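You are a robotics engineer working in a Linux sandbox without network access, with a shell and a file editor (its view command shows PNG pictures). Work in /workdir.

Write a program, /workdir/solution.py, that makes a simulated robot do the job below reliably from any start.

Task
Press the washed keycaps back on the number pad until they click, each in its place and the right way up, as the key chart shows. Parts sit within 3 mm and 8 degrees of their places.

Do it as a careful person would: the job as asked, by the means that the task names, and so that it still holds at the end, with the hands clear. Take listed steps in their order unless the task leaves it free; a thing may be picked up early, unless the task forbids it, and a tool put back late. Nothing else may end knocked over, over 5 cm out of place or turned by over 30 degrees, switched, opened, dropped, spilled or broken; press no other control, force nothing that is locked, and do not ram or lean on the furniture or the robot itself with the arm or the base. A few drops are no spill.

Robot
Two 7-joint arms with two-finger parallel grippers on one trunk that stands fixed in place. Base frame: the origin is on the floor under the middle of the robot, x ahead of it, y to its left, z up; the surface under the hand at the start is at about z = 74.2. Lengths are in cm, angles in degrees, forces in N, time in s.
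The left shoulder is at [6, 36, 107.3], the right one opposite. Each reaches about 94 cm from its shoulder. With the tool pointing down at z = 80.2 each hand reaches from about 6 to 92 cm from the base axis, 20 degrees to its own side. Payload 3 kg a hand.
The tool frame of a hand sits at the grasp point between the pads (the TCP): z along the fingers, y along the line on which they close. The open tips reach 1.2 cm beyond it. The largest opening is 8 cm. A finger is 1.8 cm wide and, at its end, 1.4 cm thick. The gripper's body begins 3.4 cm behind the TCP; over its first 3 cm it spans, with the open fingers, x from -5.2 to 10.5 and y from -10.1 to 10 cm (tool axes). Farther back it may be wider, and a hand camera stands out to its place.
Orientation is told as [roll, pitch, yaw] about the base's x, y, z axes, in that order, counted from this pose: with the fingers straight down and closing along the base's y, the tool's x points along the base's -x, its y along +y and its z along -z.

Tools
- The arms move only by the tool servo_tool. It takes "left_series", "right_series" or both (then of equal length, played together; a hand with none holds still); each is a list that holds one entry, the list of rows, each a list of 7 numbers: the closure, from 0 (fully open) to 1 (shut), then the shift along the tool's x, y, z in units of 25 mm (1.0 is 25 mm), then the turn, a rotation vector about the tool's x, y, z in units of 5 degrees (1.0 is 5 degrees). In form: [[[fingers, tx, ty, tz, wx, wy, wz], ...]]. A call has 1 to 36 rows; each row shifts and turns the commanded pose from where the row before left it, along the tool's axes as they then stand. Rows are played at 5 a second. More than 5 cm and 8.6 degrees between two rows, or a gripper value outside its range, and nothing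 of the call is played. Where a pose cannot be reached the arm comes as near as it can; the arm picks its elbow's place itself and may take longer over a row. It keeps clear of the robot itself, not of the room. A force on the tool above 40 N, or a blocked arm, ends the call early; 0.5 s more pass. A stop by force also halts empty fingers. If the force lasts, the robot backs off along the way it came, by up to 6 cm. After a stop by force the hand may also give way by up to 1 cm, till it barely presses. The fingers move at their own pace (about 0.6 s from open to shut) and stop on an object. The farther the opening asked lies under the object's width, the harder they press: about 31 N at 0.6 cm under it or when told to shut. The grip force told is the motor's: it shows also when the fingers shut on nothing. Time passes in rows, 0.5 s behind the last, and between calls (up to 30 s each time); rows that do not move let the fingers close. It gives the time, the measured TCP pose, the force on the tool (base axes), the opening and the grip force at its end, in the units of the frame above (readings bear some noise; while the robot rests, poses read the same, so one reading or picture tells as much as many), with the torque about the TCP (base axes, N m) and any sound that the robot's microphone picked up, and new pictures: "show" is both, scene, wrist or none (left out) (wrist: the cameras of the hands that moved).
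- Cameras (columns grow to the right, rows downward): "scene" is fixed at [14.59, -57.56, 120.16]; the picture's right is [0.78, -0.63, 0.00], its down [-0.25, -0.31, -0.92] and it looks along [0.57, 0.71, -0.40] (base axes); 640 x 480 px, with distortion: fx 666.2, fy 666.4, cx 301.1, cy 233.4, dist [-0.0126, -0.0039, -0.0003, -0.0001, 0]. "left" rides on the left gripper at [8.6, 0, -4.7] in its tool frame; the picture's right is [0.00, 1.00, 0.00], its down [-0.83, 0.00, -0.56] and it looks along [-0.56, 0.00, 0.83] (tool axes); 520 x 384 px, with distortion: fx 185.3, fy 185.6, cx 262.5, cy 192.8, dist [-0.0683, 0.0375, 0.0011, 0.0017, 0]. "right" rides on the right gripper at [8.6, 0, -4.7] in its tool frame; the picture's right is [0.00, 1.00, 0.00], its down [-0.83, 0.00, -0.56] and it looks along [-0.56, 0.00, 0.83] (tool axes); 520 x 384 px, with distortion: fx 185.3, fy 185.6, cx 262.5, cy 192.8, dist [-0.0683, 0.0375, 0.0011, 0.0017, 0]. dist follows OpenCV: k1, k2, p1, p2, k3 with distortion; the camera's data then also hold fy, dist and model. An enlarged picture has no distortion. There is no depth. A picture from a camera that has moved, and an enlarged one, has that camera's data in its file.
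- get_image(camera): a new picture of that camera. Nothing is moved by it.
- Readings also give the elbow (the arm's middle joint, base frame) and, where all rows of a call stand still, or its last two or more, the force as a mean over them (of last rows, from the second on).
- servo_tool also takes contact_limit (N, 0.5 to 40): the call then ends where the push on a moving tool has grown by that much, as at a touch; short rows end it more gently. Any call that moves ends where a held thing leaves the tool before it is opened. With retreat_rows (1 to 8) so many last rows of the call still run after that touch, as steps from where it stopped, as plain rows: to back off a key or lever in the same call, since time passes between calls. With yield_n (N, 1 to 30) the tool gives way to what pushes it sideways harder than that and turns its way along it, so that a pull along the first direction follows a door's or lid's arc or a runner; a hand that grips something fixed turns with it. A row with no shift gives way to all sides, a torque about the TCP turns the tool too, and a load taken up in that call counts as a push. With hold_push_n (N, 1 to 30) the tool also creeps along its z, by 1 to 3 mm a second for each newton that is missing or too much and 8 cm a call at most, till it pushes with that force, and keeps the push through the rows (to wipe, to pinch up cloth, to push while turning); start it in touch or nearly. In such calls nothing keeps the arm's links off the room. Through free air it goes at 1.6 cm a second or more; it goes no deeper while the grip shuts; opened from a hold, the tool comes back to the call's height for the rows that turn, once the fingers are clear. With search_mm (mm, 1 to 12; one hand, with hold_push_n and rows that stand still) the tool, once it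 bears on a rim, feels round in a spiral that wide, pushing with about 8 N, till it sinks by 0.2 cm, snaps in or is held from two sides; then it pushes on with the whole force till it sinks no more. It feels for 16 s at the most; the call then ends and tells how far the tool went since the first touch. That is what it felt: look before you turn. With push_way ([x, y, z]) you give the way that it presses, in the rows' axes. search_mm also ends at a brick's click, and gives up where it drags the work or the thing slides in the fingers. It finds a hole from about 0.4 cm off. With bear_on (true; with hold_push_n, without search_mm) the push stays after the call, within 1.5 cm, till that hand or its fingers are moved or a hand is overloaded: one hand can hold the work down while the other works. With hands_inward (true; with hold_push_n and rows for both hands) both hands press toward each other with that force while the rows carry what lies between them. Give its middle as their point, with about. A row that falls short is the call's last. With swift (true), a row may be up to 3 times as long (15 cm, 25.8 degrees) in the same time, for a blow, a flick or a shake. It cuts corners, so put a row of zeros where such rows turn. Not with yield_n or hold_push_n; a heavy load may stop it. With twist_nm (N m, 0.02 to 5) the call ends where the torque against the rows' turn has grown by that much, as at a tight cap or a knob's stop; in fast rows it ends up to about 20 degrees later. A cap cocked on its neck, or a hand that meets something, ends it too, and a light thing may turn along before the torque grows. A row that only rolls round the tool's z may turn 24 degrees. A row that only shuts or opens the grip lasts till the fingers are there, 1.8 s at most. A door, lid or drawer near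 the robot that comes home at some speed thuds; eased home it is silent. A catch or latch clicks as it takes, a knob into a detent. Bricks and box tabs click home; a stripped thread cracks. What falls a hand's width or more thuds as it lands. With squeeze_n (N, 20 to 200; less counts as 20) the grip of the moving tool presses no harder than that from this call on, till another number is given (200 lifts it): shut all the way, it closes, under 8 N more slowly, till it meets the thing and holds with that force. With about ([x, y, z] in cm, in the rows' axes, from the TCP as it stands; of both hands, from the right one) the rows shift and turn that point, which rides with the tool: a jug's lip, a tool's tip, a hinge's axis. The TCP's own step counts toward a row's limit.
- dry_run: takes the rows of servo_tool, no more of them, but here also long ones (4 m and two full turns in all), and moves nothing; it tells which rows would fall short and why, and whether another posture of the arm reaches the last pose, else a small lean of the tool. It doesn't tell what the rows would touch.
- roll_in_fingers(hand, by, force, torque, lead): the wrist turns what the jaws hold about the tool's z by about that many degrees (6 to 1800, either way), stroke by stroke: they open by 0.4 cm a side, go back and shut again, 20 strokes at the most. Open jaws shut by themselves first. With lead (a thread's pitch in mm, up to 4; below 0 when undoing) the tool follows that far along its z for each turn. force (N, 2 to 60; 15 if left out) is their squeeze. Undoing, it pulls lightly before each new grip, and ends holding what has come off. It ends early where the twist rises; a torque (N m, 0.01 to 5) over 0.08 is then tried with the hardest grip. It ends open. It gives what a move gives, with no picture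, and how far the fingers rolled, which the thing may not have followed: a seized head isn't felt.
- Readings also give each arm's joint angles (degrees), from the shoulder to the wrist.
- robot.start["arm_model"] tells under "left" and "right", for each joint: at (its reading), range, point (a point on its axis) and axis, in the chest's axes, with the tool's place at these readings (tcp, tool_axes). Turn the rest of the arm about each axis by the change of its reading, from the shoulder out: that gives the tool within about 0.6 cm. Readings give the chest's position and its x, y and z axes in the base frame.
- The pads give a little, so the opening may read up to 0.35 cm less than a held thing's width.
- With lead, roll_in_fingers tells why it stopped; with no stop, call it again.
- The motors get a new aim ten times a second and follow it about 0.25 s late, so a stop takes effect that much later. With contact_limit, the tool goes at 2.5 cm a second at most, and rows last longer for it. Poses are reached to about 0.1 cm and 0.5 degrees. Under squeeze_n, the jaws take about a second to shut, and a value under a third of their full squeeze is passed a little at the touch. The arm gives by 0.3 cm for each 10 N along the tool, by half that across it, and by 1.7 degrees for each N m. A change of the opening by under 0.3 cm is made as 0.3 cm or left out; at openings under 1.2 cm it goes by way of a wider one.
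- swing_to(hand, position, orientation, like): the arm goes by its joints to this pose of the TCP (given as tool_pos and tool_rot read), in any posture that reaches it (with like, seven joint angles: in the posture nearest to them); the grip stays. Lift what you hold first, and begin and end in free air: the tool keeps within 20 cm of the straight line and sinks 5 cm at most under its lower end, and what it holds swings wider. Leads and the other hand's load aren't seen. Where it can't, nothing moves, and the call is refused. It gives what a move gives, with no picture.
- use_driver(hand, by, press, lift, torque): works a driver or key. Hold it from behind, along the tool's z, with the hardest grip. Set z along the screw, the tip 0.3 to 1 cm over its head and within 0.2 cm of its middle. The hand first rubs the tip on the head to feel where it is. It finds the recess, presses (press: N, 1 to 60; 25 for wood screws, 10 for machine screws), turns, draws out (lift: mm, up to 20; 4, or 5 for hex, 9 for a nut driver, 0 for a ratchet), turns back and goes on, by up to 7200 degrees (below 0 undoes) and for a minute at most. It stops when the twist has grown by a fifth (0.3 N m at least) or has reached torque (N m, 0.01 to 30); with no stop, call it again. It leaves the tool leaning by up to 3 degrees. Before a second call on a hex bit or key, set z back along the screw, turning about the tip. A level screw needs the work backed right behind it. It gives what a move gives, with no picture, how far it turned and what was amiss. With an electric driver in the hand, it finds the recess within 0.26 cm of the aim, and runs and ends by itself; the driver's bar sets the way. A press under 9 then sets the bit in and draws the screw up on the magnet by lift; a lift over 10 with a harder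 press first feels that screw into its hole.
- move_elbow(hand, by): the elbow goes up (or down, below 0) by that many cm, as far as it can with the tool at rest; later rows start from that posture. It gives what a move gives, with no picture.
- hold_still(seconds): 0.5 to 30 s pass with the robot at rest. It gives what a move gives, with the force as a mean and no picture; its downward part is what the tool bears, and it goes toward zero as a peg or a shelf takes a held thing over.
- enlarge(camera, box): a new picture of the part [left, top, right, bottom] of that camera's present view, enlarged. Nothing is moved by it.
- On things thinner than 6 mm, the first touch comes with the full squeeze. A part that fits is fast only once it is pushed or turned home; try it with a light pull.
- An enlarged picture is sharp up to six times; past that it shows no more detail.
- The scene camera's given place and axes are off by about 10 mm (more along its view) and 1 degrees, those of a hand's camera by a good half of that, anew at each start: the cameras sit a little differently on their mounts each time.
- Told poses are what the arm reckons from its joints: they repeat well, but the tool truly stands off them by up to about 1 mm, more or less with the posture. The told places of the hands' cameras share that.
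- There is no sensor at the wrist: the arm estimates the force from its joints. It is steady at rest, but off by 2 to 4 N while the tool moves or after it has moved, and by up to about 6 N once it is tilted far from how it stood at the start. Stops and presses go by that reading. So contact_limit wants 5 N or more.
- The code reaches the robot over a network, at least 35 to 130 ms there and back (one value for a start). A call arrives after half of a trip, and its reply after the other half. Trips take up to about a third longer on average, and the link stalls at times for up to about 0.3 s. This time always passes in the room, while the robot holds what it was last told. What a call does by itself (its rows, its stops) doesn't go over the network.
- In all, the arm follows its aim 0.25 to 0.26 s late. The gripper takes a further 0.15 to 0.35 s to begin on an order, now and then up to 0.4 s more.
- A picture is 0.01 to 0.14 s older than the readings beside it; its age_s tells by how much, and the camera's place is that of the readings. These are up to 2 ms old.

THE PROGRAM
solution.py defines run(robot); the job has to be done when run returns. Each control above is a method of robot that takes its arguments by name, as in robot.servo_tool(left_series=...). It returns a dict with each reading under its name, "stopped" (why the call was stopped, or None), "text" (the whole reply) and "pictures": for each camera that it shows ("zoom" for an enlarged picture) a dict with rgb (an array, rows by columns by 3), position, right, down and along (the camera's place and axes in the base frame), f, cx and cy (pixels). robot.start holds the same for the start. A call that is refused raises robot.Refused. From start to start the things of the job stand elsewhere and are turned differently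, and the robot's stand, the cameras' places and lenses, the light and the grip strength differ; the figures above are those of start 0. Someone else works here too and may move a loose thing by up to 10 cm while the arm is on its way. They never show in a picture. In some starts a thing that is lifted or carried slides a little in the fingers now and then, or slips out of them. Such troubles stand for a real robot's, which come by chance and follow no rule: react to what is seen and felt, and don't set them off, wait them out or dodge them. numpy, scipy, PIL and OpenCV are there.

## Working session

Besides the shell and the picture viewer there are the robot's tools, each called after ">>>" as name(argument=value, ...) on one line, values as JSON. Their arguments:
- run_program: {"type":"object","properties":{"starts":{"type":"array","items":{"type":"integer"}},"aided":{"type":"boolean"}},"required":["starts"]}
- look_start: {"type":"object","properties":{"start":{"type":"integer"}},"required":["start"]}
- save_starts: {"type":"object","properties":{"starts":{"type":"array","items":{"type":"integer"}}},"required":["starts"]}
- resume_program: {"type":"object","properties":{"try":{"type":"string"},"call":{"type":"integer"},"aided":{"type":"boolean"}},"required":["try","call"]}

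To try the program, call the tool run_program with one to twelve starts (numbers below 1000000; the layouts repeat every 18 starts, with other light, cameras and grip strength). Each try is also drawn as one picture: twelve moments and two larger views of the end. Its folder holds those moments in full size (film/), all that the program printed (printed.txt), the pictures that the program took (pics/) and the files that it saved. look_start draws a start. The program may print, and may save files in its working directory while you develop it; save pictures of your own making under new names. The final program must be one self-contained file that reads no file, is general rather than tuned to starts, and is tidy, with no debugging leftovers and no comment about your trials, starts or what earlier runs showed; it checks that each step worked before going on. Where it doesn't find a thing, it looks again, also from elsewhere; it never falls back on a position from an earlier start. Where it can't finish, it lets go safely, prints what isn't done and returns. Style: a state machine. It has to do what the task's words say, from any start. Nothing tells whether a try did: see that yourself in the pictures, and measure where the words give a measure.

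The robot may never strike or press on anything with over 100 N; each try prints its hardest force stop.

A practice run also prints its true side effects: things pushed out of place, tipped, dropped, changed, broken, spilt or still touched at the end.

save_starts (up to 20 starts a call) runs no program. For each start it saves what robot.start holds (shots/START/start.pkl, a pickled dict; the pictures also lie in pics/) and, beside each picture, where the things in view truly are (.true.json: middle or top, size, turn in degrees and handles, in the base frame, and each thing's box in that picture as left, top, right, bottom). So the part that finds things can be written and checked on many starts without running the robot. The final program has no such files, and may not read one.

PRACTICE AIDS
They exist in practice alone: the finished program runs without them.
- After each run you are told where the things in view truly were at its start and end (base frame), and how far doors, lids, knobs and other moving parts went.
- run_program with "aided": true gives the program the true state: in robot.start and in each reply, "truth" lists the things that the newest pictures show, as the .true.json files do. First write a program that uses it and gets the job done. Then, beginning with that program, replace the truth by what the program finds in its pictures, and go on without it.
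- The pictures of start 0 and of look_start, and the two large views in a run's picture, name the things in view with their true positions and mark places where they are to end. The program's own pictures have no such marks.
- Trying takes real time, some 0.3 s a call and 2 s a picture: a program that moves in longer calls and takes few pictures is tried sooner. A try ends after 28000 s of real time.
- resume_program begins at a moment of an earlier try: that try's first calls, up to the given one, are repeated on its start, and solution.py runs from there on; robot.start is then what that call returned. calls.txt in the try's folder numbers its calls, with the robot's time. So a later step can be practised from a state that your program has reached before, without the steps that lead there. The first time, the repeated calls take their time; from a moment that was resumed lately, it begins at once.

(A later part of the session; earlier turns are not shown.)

```bash
cd /workdir && cat src/c_view.py src/d_caps.py
```

```text
# ---------------------------------------------------------------- pictures and fitting

def camera_frame(picture):
    axes = np.stack([picture["right"], picture["down"], picture["along"]], axis=1)
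    return frame(picture["position"], Rotation.from_matrix(axes).as_matrix())


class View:
    """An undistorted picture; mount leads from the camera's told frame to its true one."""

    def __init__(self, picture, told, mount):
        self.rgb = picture["rgb"].astype(np.float32)
        self.told = told
        self.pose = self.told @ mount
        self.focal = float(picture["f"])
        self.centre = np.array([picture["cx"], picture["cy"]], float)
        self.size = np.array(self.rgb.shape[1::-1])
        smooth = cv2.GaussianBlur(self.rgb, (0, 0), 0.8)
        self.red = smooth[..., 0] - smooth[..., 1:].max(axis=2)
        self.tone = 16.0 * np.sqrt(smooth + 4.0)
        self.grey = smooth.mean(axis=2)
        self.dusk = 50.0 * np.log(self.grey + 8.0)  # brings out what is dark
        self.hidden = np.zeros(self.rgb.shape[:2], np.uint8)

    def seen(self, thing):
        """A frame of the base, in the camera's axes."""
        return inverse(self.pose) @ thing

    def pixels(self, seen, points):
        local = apply(seen, points)
        return local[..., :2] / np.maximum(local[..., 2:], 0.1) * self.focal + self.centre

    def project(self, points):
        return self.pixels(inverse(self.pose), points)

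    def scale(self, seen):
        """Pixels for each cm at a thing."""
        return self.focal / max(seen[2, 3], 1.0)

    def on_plane(self, pixels, height):
        rays = np.c_[(pixels - self.centre) / self.focal, np.ones(len(pixels))] @ self.pose[:3, :3].T
        origin = self.pose[:3, 3]
        return origin + rays * ((height - origin[2]) / rays[:, 2:])

    def hide(self, points, margin=3):
        """Rule out the pixels behind a convex body."""
        hull = cv2.convexHull(np.clip(self.project(points), -5000, 5000).astype(np.int32))
        cv2.fillConvexPoly(self.hidden, hull, 1)
        cv2.polylines(self.hidden, [hull], True, 1, 2 * margin)

    def shows(self, pixels, margin=2):
        inside = ((pixels >= margin) & (pixels < self.size - 1 - margin)).all(axis=-1)
        index = np.clip(np.round(pixels), 0, self.size - 1).astype(int)
        return inside & (self.hidden[index[..., 1], index[..., 0]] == 0)


def sample(image, pixels):
    return cv2.remap(image, pixels.astype(np.float32), None, cv2.INTER_LINEAR,
                     borderMode=cv2.BORDER_REPLICATE)


class Term:
    """What a picture tells of some points of a thing; called with the thing's frame, it gives the misfits."""

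    def __init__(self, view, points, weights, pixels, expected, match=0.0):
        self.view, self.points, self.weights, self.pixels = view, points, weights, pixels
        self.expected, self.match = expected, match

    def __call__(self, seen):
        return ((self.view.pixels(seen, self.points) - self.pixels) * self.weights).sum(axis=1)

    def met(self, seen):
        return int((np.abs(self(seen)) < 2).sum())


def no_term(view):
    return Term(view, np.zeros((0, 3)), np.zeros((0, 2)), np.zeros((0, 2)), 0)


def edge_term(view, seen, points, normals, image, reach, least):
    """The strongest edges along the normals: falling ones in a plain image, any in a coloured one."""
    pixels = view.pixels(seen, points)
    shown = view.shows(pixels)
    if not shown.any():
        return no_term(view)
    points, pixels, normals = points[shown], pixels[shown], normals[shown]
    span = int(np.ceil(2 * max(reach * view.scale(seen), 1.5))) + 3
    steps = np.arange(-span, span + 1) / 2
    line = pixels[:, None] + normals[:, None] * steps[:, None]
    along = np.c_[-normals[:, 1], normals[:, 0]][:, None]
    profile = sum(sample(image, line + side * along) for side in (-1.5, 0, 1.5)) / 3
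    slope = profile[:, :-4] - profile[:, 4:]
    slope = slope if image.ndim == 2 else np.linalg.norm(slope, axis=2)
    peak = slope[:, 1:-1].argmax(axis=1) + 1
    before, best, after = (slope[np.arange(len(peak)), peak + k] for k in (-1, 0, 1))
    fine = 0.25 * (before - after) / np.minimum(before - 2 * best + after, -1e-6)
    good = (best > least) & (best >= before) & (best >= after)
    found = pixels + normals * (steps[peak + 2] + fine)[:, None]
    return Term(view, points[good], normals[good] / EDGE_NOISE, found[good], len(points))


def solve(misfits, start, spread, rounds=3):
    """Robust Gauss-Newton; each parameter has a prior of this spread around zero."""
    values, spread = np.array(start, float), np.asarray(spread, float)
    free = np.flatnonzero(spread > 0)
    for _ in range(rounds):
        misfit = misfits(values)
        slopes = np.stack([(misfits(values + 1e-2 * np.eye(len(values))[k]) - misfit) / 1e-2
                           for k in free], axis=1)
        weighted = slopes / (1.0 + misfit ** 2)[:, None]
        normal = weighted.T @ slopes + np.diag(spread[free] ** -2.0)
        values[free] -= np.linalg.solve(normal, weighted.T @ misfit + values[free] / spread[free] ** 2)
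    return values


def refine(guess, spread, views, features, reaches):
    """Fit a thing's frame; features(view, seen, reach) gives its misfit terms in a view."""
    change = np.zeros(6)
    for reach in reaches:
        terms = [(view.seen(guess), term) for view in views
                 for term in features(view, view.seen(guess @ nudge(change)), reach)]

        def misfits(values):
            step = nudge(values)
            return np.concatenate([term(seen @ step) for seen, term in terms])

        change = solve(misfits, change, spread)
    return guess @ nudge(change)


# ---------------------------------------------------------------- the pad

def slider_edges(view, seen, reach, keys=KEYS):
    """The outlines of the red sliders, where they aren't hidden by their stems or seen at a flat angle."""
    if not keys:
        return no_term(view)
    sides = np.array([direction(angle) for angle in (0, 90, 180, 270)]).repeat(6, axis=0)
    tangents = np.c_[-sides[:, 1], sides[:, 0], sides[:, 2]]
    outline = SLIDER_HALF * (sides + tangents * np.tile([-0.75, -0.5, -0.2, 0.2, 0.5, 0.75], 4)[:, None])
    slots = np.array([SLOT[key] for key in keys]).repeat(len(outline), axis=0)
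    outline, sides, tangents = (np.tile(each, (len(keys), 1)) for each in (outline, sides, tangents))
    rays = inverse(seen)[:3, 3] - slots - outline
    passing = outline[:, None] + (rays / rays[:, 2:])[:, None] * np.linspace(0, STEM_HEIGHT, 6)[:, None]
    clear = np.linalg.norm(passing[..., :2], axis=2).min(axis=1) > STEM_HALF + 0.07
    clear &= np.abs((rays * sides).sum(axis=1) / rays[:, 2] + 0.4) < 1.4
    points, sides, tangents = (slots + outline)[clear], sides[clear], tangents[clear]
    pixels = view.pixels(seen, points)
    along = view.pixels(seen, points + 0.01 * tangents) - pixels
    normals = np.c_[along[:, 1], -along[:, 0]] / np.linalg.norm(along, axis=1)[:, None]
    normals *= np.sign(((view.pixels(seen, points + 0.01 * sides) - pixels) * normals).sum(axis=1))[:, None]
    return edge_term(view, seen, points, normals, view.red, reach, 6.0)


def red_spots(view):
    """The middles of the red spots in a picture, in pixels."""
    smooth = cv2.GaussianBlur(view.rgb, (0, 0), 1.0)
    red, green, blue = smooth.transpose(2, 0, 1)
    mask = (view.red > 12) & (red > 1.35 * np.maximum(green, blue)) & (green - blue < 0.2 * (red - blue))
    mask = cv2.morphologyEx((mask & (view.hidden == 0)).astype(np.uint8), cv2.MORPH_CLOSE, np.ones((3, 3)))
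    _, _, stats, middles = cv2.connectedComponentsWithStats(mask)
    areas = stats[1:, cv2.CC_STAT_AREA]
    large = areas > 0.25 * np.median(areas[areas >= 6]) if (areas >= 6).any() else areas >= 6
    return middles[1:][large]


def match_grid(view, height, yaws):
    """Lay the key grid over the red spots: (sliders met, the pad's frame as this view has it)."""
    spots = red_spots(view)
    if len(spots) < 3:
        return 0, None
    grid = np.array([SLOT[key][:2] for key in KEYS])
    best = (np.inf,)
    for level_z in height + np.arange(-1.5, 1.6, 0.5):
        found = view.on_plane(spots, level_z + 0.1)[:, :2]
        anchors = found[np.argsort(np.linalg.norm(found - np.median(found, axis=0), axis=1))[:3]]
        for yaw in yaws:
            turned = grid @ euler(0, 0, yaw)[:2, :2].T
            shifts = (anchors[:, None] - turned).reshape(-1, 2)
            gaps = np.linalg.norm((shifts[:, None] + turned)[:, :, None] - found, axis=3)
            cost = np.minimum(gaps.min(axis=2), 0.6).sum(axis=1)
            if cost.min() < best[0]:
                best = (cost.min(), gaps[cost.argmin()], level([*shifts[cost.argmin()], level_z], yaw))
    _, gaps, guess = best
    met = gaps.min(axis=1) < 0.6
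    points = np.c_[grid[met], np.full(met.sum(), 0.1)]
    targets = spots[gaps.argmin(axis=1)[met]]
    seen = view.seen(guess)
    change = solve(lambda values: (view.pixels(seen @ nudge(values), points) - targets).ravel() / 3,
                   np.zeros(6), [1, 1, 1, 1, 1, 5], rounds=6)
    return int(met.sum()), guess @ nudge(change)


def fit_mount(views, sights):
    """From the pad as each view has it: the camera's mount, the pad's frame, the share of edges met."""
    def unpack(values):
        return nudge(values[:6]), first @ nudge(np.r_[values[6:9], 0, 0, values[9]])

    def seen_in(values):
        mount, pad = unpack(values)
        return [inverse(view.told @ mount) @ pad for view in views]

    first = upright(sights[0])
    spread = [0.8, 0.8, 0.8, 1, 1, 1, 3, 3, 3, 5]
    grid = np.array([SLOT[key] for key in KEYS])
    targets = [view.project(apply(sight, grid)) for view, sight in zip(views, sights)]
    values = np.zeros(10)
    for noise in (60, 10, 2):
        values = solve(lambda v: np.concatenate([(view.pixels(seen, grid) - target).ravel() / noise
                                                 for view, seen, target in zip(views, seen_in(v), targets)]),
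                       values, spread, rounds=4)
    for reach in (0.15, 0.08, 0.06):
        terms = [slider_edges(view, seen, reach) for view, seen in zip(views, seen_in(values))]
        values = solve(lambda v: np.concatenate([term(seen) for term, seen in zip(terms, seen_in(v))]),
                       values, spread)
    met = sum(term.met(seen) for term, seen in zip(terms, seen_in(values)))
    return *unpack(values), met / max(sum(term.expected for term in terms), 1)


# ---------------------------------------------------------------- the caps

# A flat side of a cap: its picture, the place of each dot, its half size, and 1 for the top or -1 for the underside.
Face = namedtuple("Face", "image points half side")
FACE_DOTS, COARSE_DOTS = 50, 25  # to the cm


def plane_grid(shape, dots, height):
    """Points of a level plane in rows that run to the right, the first row foremost."""
    x, y = np.meshgrid(*(((count - 1) / 2 - np.arange(count)) / dots for count in shape), indexing="ij")
    return np.dstack([x, y, np.full(x.shape, height)])


def legend_image(key, dots):
    bits = np.unpackbits(np.frombuffer(zlib.decompress(base64.b64decode(LEGEND_BITS)), np.uint8))
    bitmap = bits.reshape(len(CHART), 220, 136)[list(CHART).index(key)].astype(np.float32)
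    bitmap = (bitmap if CAP_HALF[key][0] > 1 else bitmap[46:-46])[:, 4:-4]
    return cv2.resize(bitmap, None, fx=dots / 100, fy=dots / 100, interpolation=cv2.INTER_AREA)


def legend_face(key):
    image = legend_image(key, FACE_DOTS)
    return Face(image, plane_grid(image.shape, FACE_DOTS, LEGEND_HEIGHT), CAP_HALF[key] - TOP_INSET - 0.02, 1)


def under_face(key):
    """The rim and the socket, which are lighter than the hollow."""
    points = plane_grid(np.round(2 * CAP_HALF[key] * FACE_DOTS).astype(int), FACE_DOTS, 0.0)
    rim = (np.abs(points[..., :2]) > CAP_HALF[key] - CAP_WALL).any(axis=2)
    aside = np.abs(points[..., :2]).max(axis=2)
    points[..., 2] = np.interp(aside, [0.42, 0.68], [SOCKET_DEPTH, 0])
    image = rim + 0.8 * (np.abs(aside - SOCKET_HALF) < 0.055)
    return Face(image.astype(np.float32), points, CAP_HALF[key] - 0.02, -1)


LEGENDS = {key: legend_face(key) for key in CHART}
UNDERSIDES = {key: under_face(key) for key in CHART}
COARSE_LEGENDS = {key: cv2.GaussianBlur(legend_image(key, COARSE_DOTS), (0, 0), 1.0) for key in CHART}


def unshaded(image, shown, blur):
    """An image less its broad light and shade."""
    weight = shown.astype(np.float32)
    broad, share = (cv2.GaussianBlur(each, (0, 0), blur) for each in (image * weight, weight))
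    return image - broad / (share + 1e-3)


def face_term(view, seen, reach, face, shift=(0, 0, 0)):
    """How a face of a cap lies against its look in the picture; match is their correlation."""
    points = face.points + shift
    sight = inverse(seen)[:3, 3] - points
    if face.side * sight[0, 0, 2] < 0.15 * np.linalg.norm(sight[0, 0]):
        return no_term(view)
    pixels = view.pixels(seen, points)
    blurred_with = face.points - 0.04 * sight / np.abs(sight[..., 2:])
    shown = view.shows(pixels) & (np.abs(blurred_with[..., :2]) < face.half).all(axis=2)
    if shown.mean() < 0.5:
        return no_term(view)
    blur = max(reach * FACE_DOTS / 2.5, 0.8)
    pattern = cv2.GaussianBlur(face.image, (0, 0), np.hypot(blur, FACE_DOTS / view.scale(seen)))
    near = shown & (ndimage.maximum_filter(pattern, 9) > 0.1)
    slope = np.stack(np.gradient(pattern), axis=2)
    image = cv2.GaussianBlur(sample(view.grey if face.side > 0 else view.dusk, pixels), (0, 0), blur)
    image, pattern = (unshaded(each, shown, 7 + 2.5 * blur) for each in (image, pattern))
    if near.sum() < 50 or image[near].std() < 0.3:
        return no_term(view)
    match = float(np.corrcoef(image[near], pattern[near])[0, 1])
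    image = (image - image[near].mean()) / image[near].std() * pattern[near].std() + pattern[near].mean()
    used = near & (np.linalg.norm(slope, axis=2) > 0.06 / blur)
    used[1::2], used[:, 1::2] = False, False
    stretch = np.stack(np.gradient(pixels, axis=(0, 1)), axis=2)[used]
    slope = np.linalg.solve(stretch, slope[used][..., None])[..., 0]
    found = pixels[used] - slope * ((image - pattern)[used] / (slope ** 2).sum(axis=1))[:, None]
    return Term(view, points[used], slope / FACE_NOISE, found, int(used.sum()), match)


def outline_term(view, seen, reach, vertices):
    """The outline of a convex body."""
    pixels = view.pixels(seen, vertices)
    hull = cv2.convexHull(pixels.astype(np.float32), returnPoints=False)[:, 0]
    points, normals = [], []
    for first, second in zip(hull, np.roll(hull, -1)):
        along = pixels[second] - pixels[first]
        length = np.linalg.norm(along)
        count = int(round(length / view.scale(seen) / 0.05))
        for share in (np.arange(count) + 0.5) / max(count, 1):
            points.append(vertices[first] + share * (vertices[second] - vertices[first]))
            normals.append([along[1] / length, -along[0] / length])
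    return edge_term(view, seen, np.reshape(points, (-1, 3)), np.reshape(normals, (-1, 2)), view.tone, reach, 4.0)


def fit_cap(view, key, guess, spread, reaches=(0.15, 0.1, 0.06, 0.04, 0.03, 0.03)):
    """A cap's frame from its legend and outline, and how well the legend matches."""
    def features(view, seen, reach):
        return [face_term(view, seen, reach, LEGENDS[key]), outline_term(view, seen, reach, CAP_SHAPE[key])]

    place = refine(guess, spread, [view], features, reaches)
    return place, face_term(view, view.seen(place), 0.03, LEGENDS[key]).match


def fit_legend(views, key, guess, spread, reaches=(0.15, 0.1, 0.05, 0.03)):
    """The same from the legend alone, for a cap whose outline is lost among other things."""
    def features(view, seen, reach):
        return [face_term(view, seen, reach, LEGENDS[key])]

    place = refine(guess, spread, views, features, reaches)
    return place, np.median([features(view, view.seen(place), 0.03)[0].match for view in views])


def legend_guesses(view, keys, around, radius, turns):
    """Where each legend fits best near this frame, in its plane: (correlation, key, frame), best first."""
    size = int(2 * (radius + 1.2) * COARSE_DOTS)
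    grid = plane_grid((size, size), COARSE_DOTS, LEGEND_HEIGHT)
    smooth = cv2.GaussianBlur(view.grey, (0, 0), max(0.4 * view.scale(view.seen(around)) / COARSE_DOTS, 0.1))
    kernel = cv2.getStructuringElement(cv2.MORPH_ELLIPSE, (9, 9))
    best = {}
    for turn in turns:
        turned = around @ level([0, 0, 0], turn)
        pixels = view.pixels(view.seen(turned), grid)
        print_only = cv2.morphologyEx(sample(smooth, pixels), cv2.MORPH_TOPHAT, kernel) * view.shows(pixels)
        print_only = cv2.GaussianBlur(print_only, (0, 0), 0.9)
        for key in keys:
            legend = COARSE_LEGENDS[key]
            scores = cv2.matchTemplate(print_only, legend, cv2.TM_CCOEFF_NORMED)
            scores *= cv2.matchTemplate(print_only, legend, cv2.TM_CCORR) > 4 * legend.sum()
            _, score, _, (column, row) = cv2.minMaxLoc(scores)
            if key not in best or score > best[key][0]:
                shift = ((size - np.array(legend.shape)) / 2 - [row, column]) / COARSE_DOTS
                best[key] = (score, key, turned @ frame([*shift, 0]))
    return sorted(best.values(), key=lambda guess: -guess[0])


def read_cap(view, keys, around, radius, spread, turns=range(0, 360, 8)):
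    """Which of these caps lies near this frame, legend up: (key, frame), or (None, None)."""
    fits = [(*fit_cap(view, key, guess, spread), key)
            for score, key, guess in legend_guesses(view, keys, around, radius, turns)[:3] if score > 0.45]
    place, match, key = max(fits, key=lambda fit: fit[1], default=(None, 0, None))
    return (key, place) if match > LEAST_MATCH else (None, None)


def fit_pad(view, guess, spread, seated, empty, reaches=(0.1, 0.06, 0.04, 0.03)):
    """The pad's frame from the legends of the seated caps and the bare sliders, and the points met."""
    low_view = copy.copy(view)
    low_view.hidden = view.hidden.copy()
    for key in set(CHART) - set(empty):
        low_view.hide(apply(guess, CAP_SHAPE[key] + SLOT[key]))

    def features(view, seen, reach):
        legends = [face_term(view, seen, reach, LEGENDS[key], SLOT[key] + [0, 0, SEAT]) for key in seated]
        return [slider_edges(low_view, seen, reach, empty), *(term for term in legends if term.match > 0.6)]

    pad = refine(guess, spread, [view], features, reaches)
    return pad, sum(term.met(view.seen(pad)) for term in features(view, view.seen(pad), 0.03))


def pad_guesses(view, before, seated):
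    """Frames that the pad may have been moved to, from the legends on it and from its bare sliders."""
    turns = np.arange(-48, 49, 6)
    guesses = [cap @ frame(-SLOT[key] - [0, 0, SEAT])
               for _, key, cap in legend_guesses(view, seated, before @ frame([0, 0, SEAT]), 15, turns)[:3]]
    _, grid = match_grid(view, before[2, 3], heading(before[:, 0]) + turns)
    return guesses + ([] if grid is None else [level([*grid[:2, 3], before[2, 3]], heading(grid[:, 0]))])


def lie_in(views, key):
    """From views in the pad's axes: the nudge from a cap that rests on its stem to the real one, and the match."""
    guesses = [legend_guesses(view, [key], resting(key), 0.6, range(-16, 17, 8))[0][2] for view in views]
    cap, match = max((fit_legend(views, key, guess, [0.3, 0.3, 0.05 * len(views), 10, 10, 10]) for guess in guesses),
                     key=lambda fit: fit[1])
    return difference(resting(key), cap), match


def on_stem(lie, leeway=1.0):
    return np.linalg.norm(lie[:3]) < 0.25 * leeway and (np.abs(lie[3:]) < np.multiply([4.5, 4.5, 6.5], leeway)).all()


def is_home(lie):
    return on_stem(lie) and UNSNAPPED + lie[2] < SEAT + 0.05
```

```bash
cd /workdir && cat src/d_find.py src/e_stray.py src/g_plan.py
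```

```text
# ---------------------------------------------------------------- finding things on the table

MAP_STEP = 0.25
MAP = np.stack(np.meshgrid(np.arange(30, 112, MAP_STEP), np.arange(-62, 66, MAP_STEP), indexing="ij"), axis=2)


def map_of(view, image, height):
    """A picture laid onto a level plane, and where it shows that plane."""
    pixels = view.project(np.dstack([MAP, np.full(MAP.shape[:2], height)]))
    return sample(image, pixels), view.shows(pixels)


def spot_pad(view):
    """Where most of the sliders' red is: (how much, its place)."""
    red, green, blue = view.rgb.transpose(2, 0, 1)
    redness = np.clip((red - green - 2 * np.abs(green - blue)) / (red + 20), 0, 1)
    plan, shown = map_of(view, redness, TABLE + SLIDER_HEIGHT)
    amount = cv2.GaussianBlur(plan * shown, (0, 0), 2.5 / MAP_STEP)
    best = np.unravel_index(amount.argmax(), amount.shape)
    return float(amount[best]), np.r_[MAP[best], TABLE + SLIDER_HEIGHT]


def board_pattern():
    """Points on the chart's board in the axes of its stand, with their lightness and orange."""
    up, left = (each.ravel() for each in np.meshgrid(np.arange(0.4, 25, 0.94), np.arange(-14.1, 14.2, 0.94)))
    middle = np.c_[up - BOARD_GRID_MIDDLE, left] * PITCH / BOARD_PITCH
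    looks = np.tile([1.0, 0.0], (len(up), 1))
    looks[(np.abs(middle) < [2.6 * PITCH, 2.12 * PITCH]).all(axis=1), 0] = 0.5
    for key in CHART:
        looks[(np.abs(middle - SLOT[key][:2]) < CAP_HALF[key] - 0.03).all(axis=1)] = (
            (0.5, 1.0) if key == "enter" else (0.0, 0.0))
    lean = np.radians(BOARD_LEAN)
    return np.c_[up * np.sin(lean), left, up * np.cos(lean) + 0.2], looks


def find_chart(views, pad):
    """The stand's frame (its origin under the middle of the board's lower edge) and the match."""
    points, looks = board_pattern()
    images = []
    for view in views:
        light = np.log(cv2.GaussianBlur(view.rgb, (0, 0), 1.2) + 12)
        images.append(np.dstack([light.mean(axis=2), 0.7 * np.clip(light[..., 0] - light[..., 2] - 0.4, 0, 2)]))

    def matches(places, yaw, every):
        total = 0
        for view, image in zip(views, images):
            pixels = view.project(places[:, None] + points[::every] @ euler(0, 0, yaw).T)
            total = total + correlation(sample(image, pixels), looks[::every], view.shows(pixels), 0.5)
        return total / len(views)

    place, yaw = np.r_[pad[:2, 3] + [22, 0], TABLE], 0.0
    for reach, step, turn, turn_step, every in ((24, 2, 48, 8, 7), (3, 0.75, 9, 3, 2), (0.8, 0.2, 3, 1, 1)):
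        shifts = np.arange(-reach, reach + step / 2, step)
        places = place + np.array(list(itertools.product(shifts, shifts, [0])))
        yaws = yaw + np.arange(-turn, turn + 1, turn_step)
        scores = np.array([matches(places, each, every) for each in yaws])
        best = np.unravel_index(scores.argmax(), scores.shape)
        place, yaw = places[best[1]], yaws[best[0]]
    return level(place, yaw), float(scores[best])


def correlation(values, pattern, shown, least_shown):
    """Of each row of values (rows, points, channels) with the pattern, over the points shown."""
    weight = shown[..., None].astype(np.float32)
    count = np.maximum(weight.sum(axis=1, keepdims=True), 1)
    values, pattern = ((each - (each * weight).sum(axis=1, keepdims=True) / count) * weight
                       for each in (values, pattern))
    norm = np.sqrt((values ** 2).sum(axis=(1, 2)) * (pattern ** 2).sum(axis=(1, 2))) + 1e-6
    return (values * pattern).sum(axis=(1, 2)) / norm * np.minimum(shown.mean(axis=1) / least_shown, 1)


def loose_spots(view, table):
    """The places of the cap-sized spots that stand out from the table around them."""
    plan, shown = map_of(view, cv2.GaussianBlur(view.rgb, (0, 0), 0.6), table + CAP_HEIGHT / 2)
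    around = cv2.medianBlur(plan.astype(np.uint8), 2 * int(3.5 / MAP_STEP) + 1)
    contrast = np.log((plan + 10) / (around + 10.0))
    unlike = np.abs(contrast).max(axis=2) > 0.25
    labels, count = ndimage.label(ndimage.binary_opening(
        ndimage.binary_fill_holes(ndimage.binary_closing(unlike & shown)), np.ones((4, 4))))
    spots = []
    for label in range(1, count + 1):
        patch = labels == label
        if (2.2 < patch.sum() * MAP_STEP ** 2 < 24 and shown[ndimage.binary_dilation(patch)].all()
                and np.percentile(contrast[patch, 2], 15) < -0.2):
            spots.append(np.r_[MAP[patch].mean(axis=0), table])
    return spots


# ---------------------------------------------------------------- a cap that lies any way up

# side: of the face that was seen from the eye.
Stray = namedtuple("Stray", "key cap side eye")
PATCH_DOTS = 14
PATCH = plane_grid((2 * PATCH_DOTS + 1,) * 2, PATCH_DOTS, 0.0).reshape(-1, 3)
PATCH = PATCH[np.linalg.norm(PATCH, axis=1) < 1.0]
SLANTS = [(slant, way) for slant, ways in ((0, 1), (28, 4), (43, 7), (55, 10), (64, 13))
          for way in np.arange(ways) * 180 / ways]


def face_looks(face):
    """A face as an eye far up the z axis sees it from many sides: rotations, patches, and masks for these."""
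    sweep = 360 if face.side > 0 else 90 if face.half[0] == face.half[1] else 180
    rotations = np.array([euler(0, 0, way) @ euler(slant + 90 - 90 * face.side, 0, 0) @ euler(0, 0, spin)
                          for slant, way in SLANTS for spin in range(0, sweep, 10)])
    depth = np.zeros((len(rotations), len(PATCH)))
    for _ in range(2):
        flat = PATCH[:, :2] - depth[..., None] * rotations[:, None, :2, 2]
        on_face = flat @ np.linalg.inv(rotations[:, :2, :2]).transpose(0, 2, 1)
        dots = (face.points[0, 0, :2] - on_face)[..., ::-1] * FACE_DOTS
        depth = sample(face.points[..., 2] - face.points[0, 0, 2], dots)
    masks = (np.abs(on_face) < face.half - 0.03).all(axis=2).astype(np.float32)
    patches = sample(cv2.GaussianBlur(face.image, (0, 0), 0.065 * FACE_DOTS), dots)
    patches = (patches - (patches * masks).sum(axis=1, keepdims=True) / masks.sum(axis=1, keepdims=True)) * masks
    return rotations, patches / np.linalg.norm(patches, axis=1, keepdims=True), masks


def face_guesses(view, face, looks, height, count=3):
    """Frames of the cap for the places in a picture that look most like its face, if that is about this high."""
    rotations, patches, masks = looks
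    eye = view.pose[:3, 3]
    scale = view.focal / np.linalg.norm(view.on_plane(view.size[None] / 2, height) - eye)
    grid = np.dstack(np.meshgrid(*(np.arange(0.4 * scale, size - 0.4 * scale, 0.1 * scale) for size in view.size)))
    places = view.on_plane(grid.reshape(-1, 2), height)
    toward = (eye - places) / np.linalg.norm(eye - places, axis=1)[:, None]
    across = np.cross(view.pose[:3, 1], toward)
    across /= np.linalg.norm(across, axis=1)[:, None]
    axes = np.stack([across, np.cross(toward, across), toward], axis=2)
    image = cv2.GaussianBlur(view.grey if face.side > 0 else view.dusk, (0, 0), 0.05 * scale)
    scores, best = np.zeros(len(places)), np.zeros(len(places), int)
    for part in np.array_split(np.arange(len(places)), len(places) // 1000 + 1):
        pixels = view.project(places[part, None] + PATCH @ axes[part].transpose(0, 2, 1))
        seen, shown = sample(image, pixels), sample(view.hidden, pixels) == 0
        seen = (seen - np.ma.array(seen, mask=~shown).mean(axis=1, keepdims=True).filled(0).astype(np.float32)) * shown
        scatter = seen ** 2 @ masks.T - (seen @ masks.T) ** 2 / masks.sum(axis=1)
        fits = seen @ patches.T / np.sqrt(scatter + 1.0 * masks.sum(axis=1))
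        scores[part], best[part] = fits.max(axis=1), fits.argmax(axis=1)
    scores = scores.reshape(grid.shape[:2]) * view.shows(grid)
    peaks = np.flatnonzero(scores == ndimage.maximum_filter(scores, 9))
    guesses = []
    for peak in peaks[np.argsort(-scores.flat[peaks])][:count]:
        for flip in (np.eye(3), np.diag([1.0, 1.0, -1.0])):
            rotation = axes[peak] @ flip @ rotations[best[peak]] @ flip
            guesses.append(frame(places[peak], rotation) @ frame(-face.points[0, 0] * [0, 0, 1]))
    return guesses


def hide_known(view, caps):
    """Rule out the tops of those of these caps that are in plain view."""
    for key, place in caps.items():
        cap, match = fit_legend([view], key, place, [0.1, 0.1, 0.1, 0, 0, 0], (0.1, 0.05))
        if match > LEAST_MATCH:
            view.hide(apply(cap, CAP_SHAPE[key][CAP_SHAPE[key][:, 2] > 1]))


def fit_face(view, face, guess):
    """A cap's frame from one face in one view, which leaves its distance in doubt, and the match."""
    middle = face.points[0, 0] * [0, 0, 1]
    place = refine(guess @ frame(middle), [1, 1, 1, 12, 12, 12], [view],
                   lambda view, seen, reach: [face_term(view, seen, reach, face, -middle)],
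                   (0.15, 0.1, 0.07, 0.05)) @ frame(-middle)
    return place, face_term(view, view.seen(place), 0.03, face).match


def stray_guesses(views, keys, height):
    """How one of these caps may lie at about this height, the likeliest first."""
    fits = []
    shapes = {tuple(sorted(CAP_HALF[key])): key for key in keys[::-1]}
    for key, face in [(key, LEGENDS[key]) for key in keys] + [(key, UNDERSIDES[key]) for key in shapes.values()]:
        looks = face_looks(face)
        for view in views:
            for guess in face_guesses(view, face, looks, height):
                cap, match = fit_face(view, face, guess)
                fits.append((match - 0.06 * face.side, Stray(key, cap, face.side, view.pose[:3, 3])))
    return [stray for _, stray in sorted(fits, key=lambda fit: -fit[0])]


def fit_stray(views, stray):
    """Fit a guess to all views: (how strongly they back it, the fitted guess)."""
    def features(view, seen, reach):
        terms = [face_term(view, seen, reach, face) for face in (LEGENDS[stray.key], UNDERSIDES[stray.key])]
        return [term if term.match > 0.55 else no_term(view) for term in terms]

    def backing(cap, reach=0.12):
        return sum((term.match - 0.55) ** 2 for view in views
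                   for term in features(view, view.seen(cap), reach) if term.match)

    ray = (stray.cap[:3, 3] - stray.eye) / np.linalg.norm(stray.cap[:3, 3] - stray.eye)
    cap = max((frame(shift * ray) @ stray.cap for shift in sorted(np.arange(-1.2, 1.3, 0.15), key=abs)),
              key=lambda cap: round(backing(cap), 2))
    cap = max((cap @ level([0, 0, 0], turn) for turn in (0, 90, 180, 270)), key=backing)
    cap = refine(cap, [0.3, 0.3, 0.3, 10, 10, 10], views, features, (0.15, 0.1, 0.06, 0.04))
    return backing(cap, 0.04), stray._replace(cap=cap)


def rank_strays(views, guesses, room):
    """The fitted guesses for which there is room, with their backing, the best first."""
    fits = [fit_stray(views, guess) for guess in guesses]
    return sorted((fit for fit in fits if room.has_room(fit[1].cap, 0.15)), key=lambda fit: -fit[0])


# ---------------------------------------------------------------- choosing grips

# grip: the tool in the cap's axes; rests: frames to set the cap down in, or None if it goes straight to its slot.
Plan = namedtuple("Plan", "key arm grip rests")


def grip_frame(turn, pitch, short=0.0):
    """The tool in a cap's axes, the fingers' lowest corner just over the rim and so far short of the middle."""
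    lean = np.radians(pitch)
    position = np.sign(pitch) * short * direction(turn)
    position[2] = GRIP_HEIGHT + TIP * np.cos(lean) + FINGER_HALF * abs(np.sin(lean))
    return tool_frame([*position, 0, pitch, turn])


# Grips that will do for bringing a cap nearer, the plainest first; askew, the fingers turn the cap as they shut.
FETCH_GRIPS = [grip_frame(turn + skew, pitch, short) for short, skew, pitch, turn in sorted(
    itertools.product((0, 0.6), (0, 10, -10, 20, -20, 30, -30), range(-25, 51, 5), (0, 90, 270, 180)),
    key=lambda grip: 50 * grip[0] + 1.5 * abs(grip[1]) + abs(grip[2]))]


def grip_width(key, grip):
    return np.ptp(CAP_SHAPE[key] @ grip[:3, 1])


def pinched(grip):
    """A cap's frame in the tool's axes, once the fingers have turned it square and pushed it to the middle."""
    cap = inverse(grip)
    axis = cap[:3, np.abs(cap[1, :3]).argmax()]
    turn = Rotation.align_vectors([[0, np.sign(axis[1]), 0]], [axis])[0].as_matrix()
    return frame(middle_of(cap) * [1, 0, 1], turn @ cap[:3, :3]) @ frame([0, 0, -CAP_HEIGHT / 2])


def release_height(room, key, grip):
    """How low a cap can be held over its slot with the fingers clear of the pad, also as they open."""
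    width = grip_width(key, grip)
    points = apply(room.pad @ frame(SLOT[key]) @ grip, np.vstack([finger_ends(width), finger_ends(width + SLACK)]))
    return max(LOW_RELEASE, (room.relief(0.05, key)(points) - points[:, 2]).max() + 0.1)


def can_take(room, arm, key, cap, grip, leeway=0.0):
    pose = arm.pose_for(cap @ grip)
    return (room.allows(arm, pose, raised(pose, LOOK_LIFT), leeway=leeway)
            and room.gap(apply(cap @ grip, finger_ends(grip_width(key, grip) + SLACK)), but=key) > 0.3 - leeway / 2)


def grips_for_slot(room, arms, key):
    """The (arm, grip) pairs that put a cap on its stem, with the least lean and from lowest down."""
    for pitch in (0, 8, 16, -8, 24):
        options = []
        for turn, arm in itertools.product((0, 90, 270, 180), arms):
            grip = grip_frame(turn, pitch)
            height = release_height(room, key, grip)
            pose = arm.pose_for(room.pad @ frame(SLOT[key] + [0, 0, height]) @ grip)
            if room.allows(arm, pose, raised(pose, LOOK_LIFT)):
                options.append((height, arm, grip))
        if options:
            lowest = min(height for height, _, _ in options)
            return [(arm, grip) for height, arm, grip in options if height < lowest + 0.2]
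    return []


def free_places(room, key):
    """Frames for a cap on the table beside the pad, well clear of everything."""
    for ahead, left in sorted(itertools.product(range(-16, 5, 2), range(-22, 23, 2)), key=lambda at: np.hypot(*at)):
        place = apply(room.pad, [ahead, left, -SLIDER_HEIGHT])
        if room.gap(box_around(place, 1.5), but=key) > 2.6:
            yield from (level(place, heading(room.pad[:, 0]) + turn) for turn in (0, 90, -90, 180))


def make_plan(room, arms, key, failures):
    """How to bring a loose cap to its slot, or to a place from which that can be done; None if neither."""
    cap = upright(room.loose[key])
    arms = sorted(arms, key=lambda arm: max(apart(arm.shoulder, cap[:, 3]), apart(arm.shoulder, room.pad[:, 3])))
    final = deque(grips_for_slot(room, arms, key))
    final.rotate(-failures)
    for arm, grip in final:
        if can_take(room, arm, key, cap, grip):
            return Plan(key, arm, grip, None)
    for grip, arm in itertools.product(FETCH_GRIPS if final else [], arms):
        if can_take(room, arm, key, cap, grip):
            for rest in free_places(room, key):
                if can_take(room, arm, key, rest, grip) and any(
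                        can_take(room, other, key, rest, other_grip) for other, other_grip in final):
                    return Plan(key, arm, grip, [rest])
    return None


def bite(key, cap, axis):
    """How much of a cap's two flanks across this axis the fingers cover; where they slope, it counts less."""
    half = np.r_[CAP_HALF[key], CAP_HEIGHT / 2]
    spans = [[-1, 1] if each == axis else np.linspace(-0.92, 0.92, 12) for each in range(3)]
    points = np.array(list(itertools.product(*spans))) * half + [0, 0, half[2]]
    worth = np.where((points[:, 2] < CAP_PROFILE[1][0]) & (axis < 2), 1.0, 0.3) * 4 * half.prod() / half[axis] / 144
    x, y, z = apply(cap, points).T
    covered = worth * (np.abs(x) < FINGER_HALF) * (z < TIP - 0.03)
    return min(covered[y > 0].sum(), covered[y < 0].sum())


def tilt_at(pitch, held):
    return tilt_of(tool_frame([0, 0, 0, 0, pitch, 0]) @ held)


def pinches(room, key):
    """(cost, grip) for a cap as it lies. A good one is deep, square to the cap, and lets the hand set it upright."""
    cap = room.loose[key]
    hull = apply(cap, CAP_SHAPE[key])
    astride = tilt_of(cap) < 12 and min(apart(apply(room.pad, slot), cap[:, 3]) for slot in SLOT.values()) < 0.25
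    relief = room.relief(0.08, key, stems=not astride)
    for axis, side, skew, pitch in itertools.product(range(3), (90, -90), (0, 15, -15, 30, -30), (0, -20, 20, 50)):
        yaw = heading(cap[:, axis]) + side + skew
        askew = np.degrees(np.arccos(min(abs(cap[:3, axis] @ direction(yaw + 90)), 1)))
        if askew > 42:
            continue
        tool = tool_frame([*middle_of(cap), 0, pitch, yaw])
        span = apply(inverse(tool), hull)[:, 1]
        half = (np.ptp(span) + SLACK) / 2 + FINGER_THICK
        swept = shell(((-FINGER_HALF, FINGER_HALF), (-half, half), (-0.5, TIP)), 0.4)
        for shift in np.arange(-1.0, 1.1, 0.2):
            moved = frame(shift * direction(yaw)) @ tool @ frame([0, (span.min() + span.max()) / 2, -0.6])
            points = apply(moved, swept)
            moved[2, 3] += (np.maximum(relief(points), hull[:, 2].min() + 0.03) - points[:, 2]).max() + 0.12
            grip = inverse(cap) @ moved
            hold = bite(key, inverse(grip), axis)
            if hold > 0.04:
                tilt = min(tilt_at(each, pinched(grip)) for each in PITCHES)
                yield (askew / 50 - np.sqrt(2 * min(hold, 0.8)) + max(tilt - 15, 0) / 100
                       + abs(pitch) / 300 + abs(shift) / 20), grip


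def pinch_plan(room, arms, key, failures):
    """How to take hold of a cap in any position, to set it on the table; None if the fingers have no room."""
    cap, tried = room.loose[key], []
    for _, grip in sorted(pinches(room, key), key=lambda pinch: pinch[0]):
        if any(abs(grip[:3, 1] @ plan.grip[:3, 1]) > 0.9 for plan in tried):
            continue
        for arm in sorted(arms, key=lambda arm: apart(arm.shoulder, cap[:, 3])):
            pose = arm.pose_for(cap @ grip)
            if room.allows(arm, pose, raised(pose, LOOK_LIFT), leeway=0.2):
                tried.append(Plan(key, arm, grip, []))
                break
        if len(tried) > failures:
            break
    return tried[failures % len(tried)] if tried else None


def press_plan(room, arms, key, failures):
    """A plan to press a cap where it lies, if that is nearly straight on its own stem."""
    lie = difference(room.pad @ resting(key), room.loose[key])
    return Plan(key, arms[0], None, None) if failures < 3 and on_stem(lie, 2.5) else None


def rest_frames(room, arm, key, held):
    """Frames for a held cap on a free place of the table, as nearly upright as the hand can bring it."""
    for pitch in sorted(PITCHES, key=lambda pitch: tilt_at(pitch, held) + abs(pitch) / 10):
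        for place in free_places(room, key):
            yaw = heading(place[:, 0]) if abs(pitch) < 25 else heading(place[:3, 3] - arm.shoulder) + 180
            cap = tool_frame([0, 0, 0, 0, pitch, yaw]) @ held
            lowest = apply(cap, CAP_SHAPE[key])[:, 2].min()
            yield frame(place[:3, 3] - [*middle_of(cap)[:2], lowest]) @ cap


def press_poses(room, arms, key):
    """Each (arm, pose) that has the end of one open finger on a seated cap, and the other beside the keys."""
    for arm, turn, side in itertools.product(arms, (0, 180, 90, 270), (1, -1)):
        top = arm.pad @ level(SLOT[key] + [0, 0, SEAT + CAP_HEIGHT], turn)
        pose = arm.pose_for(top @ tool_frame([0, side * (FULL_OPENING + FINGER_THICK) / 2, TIP, 0, 0, 0]))
        if room.allows(arm, raised(pose, -1), raised(pose, 3)):
            yield arm, pose
```

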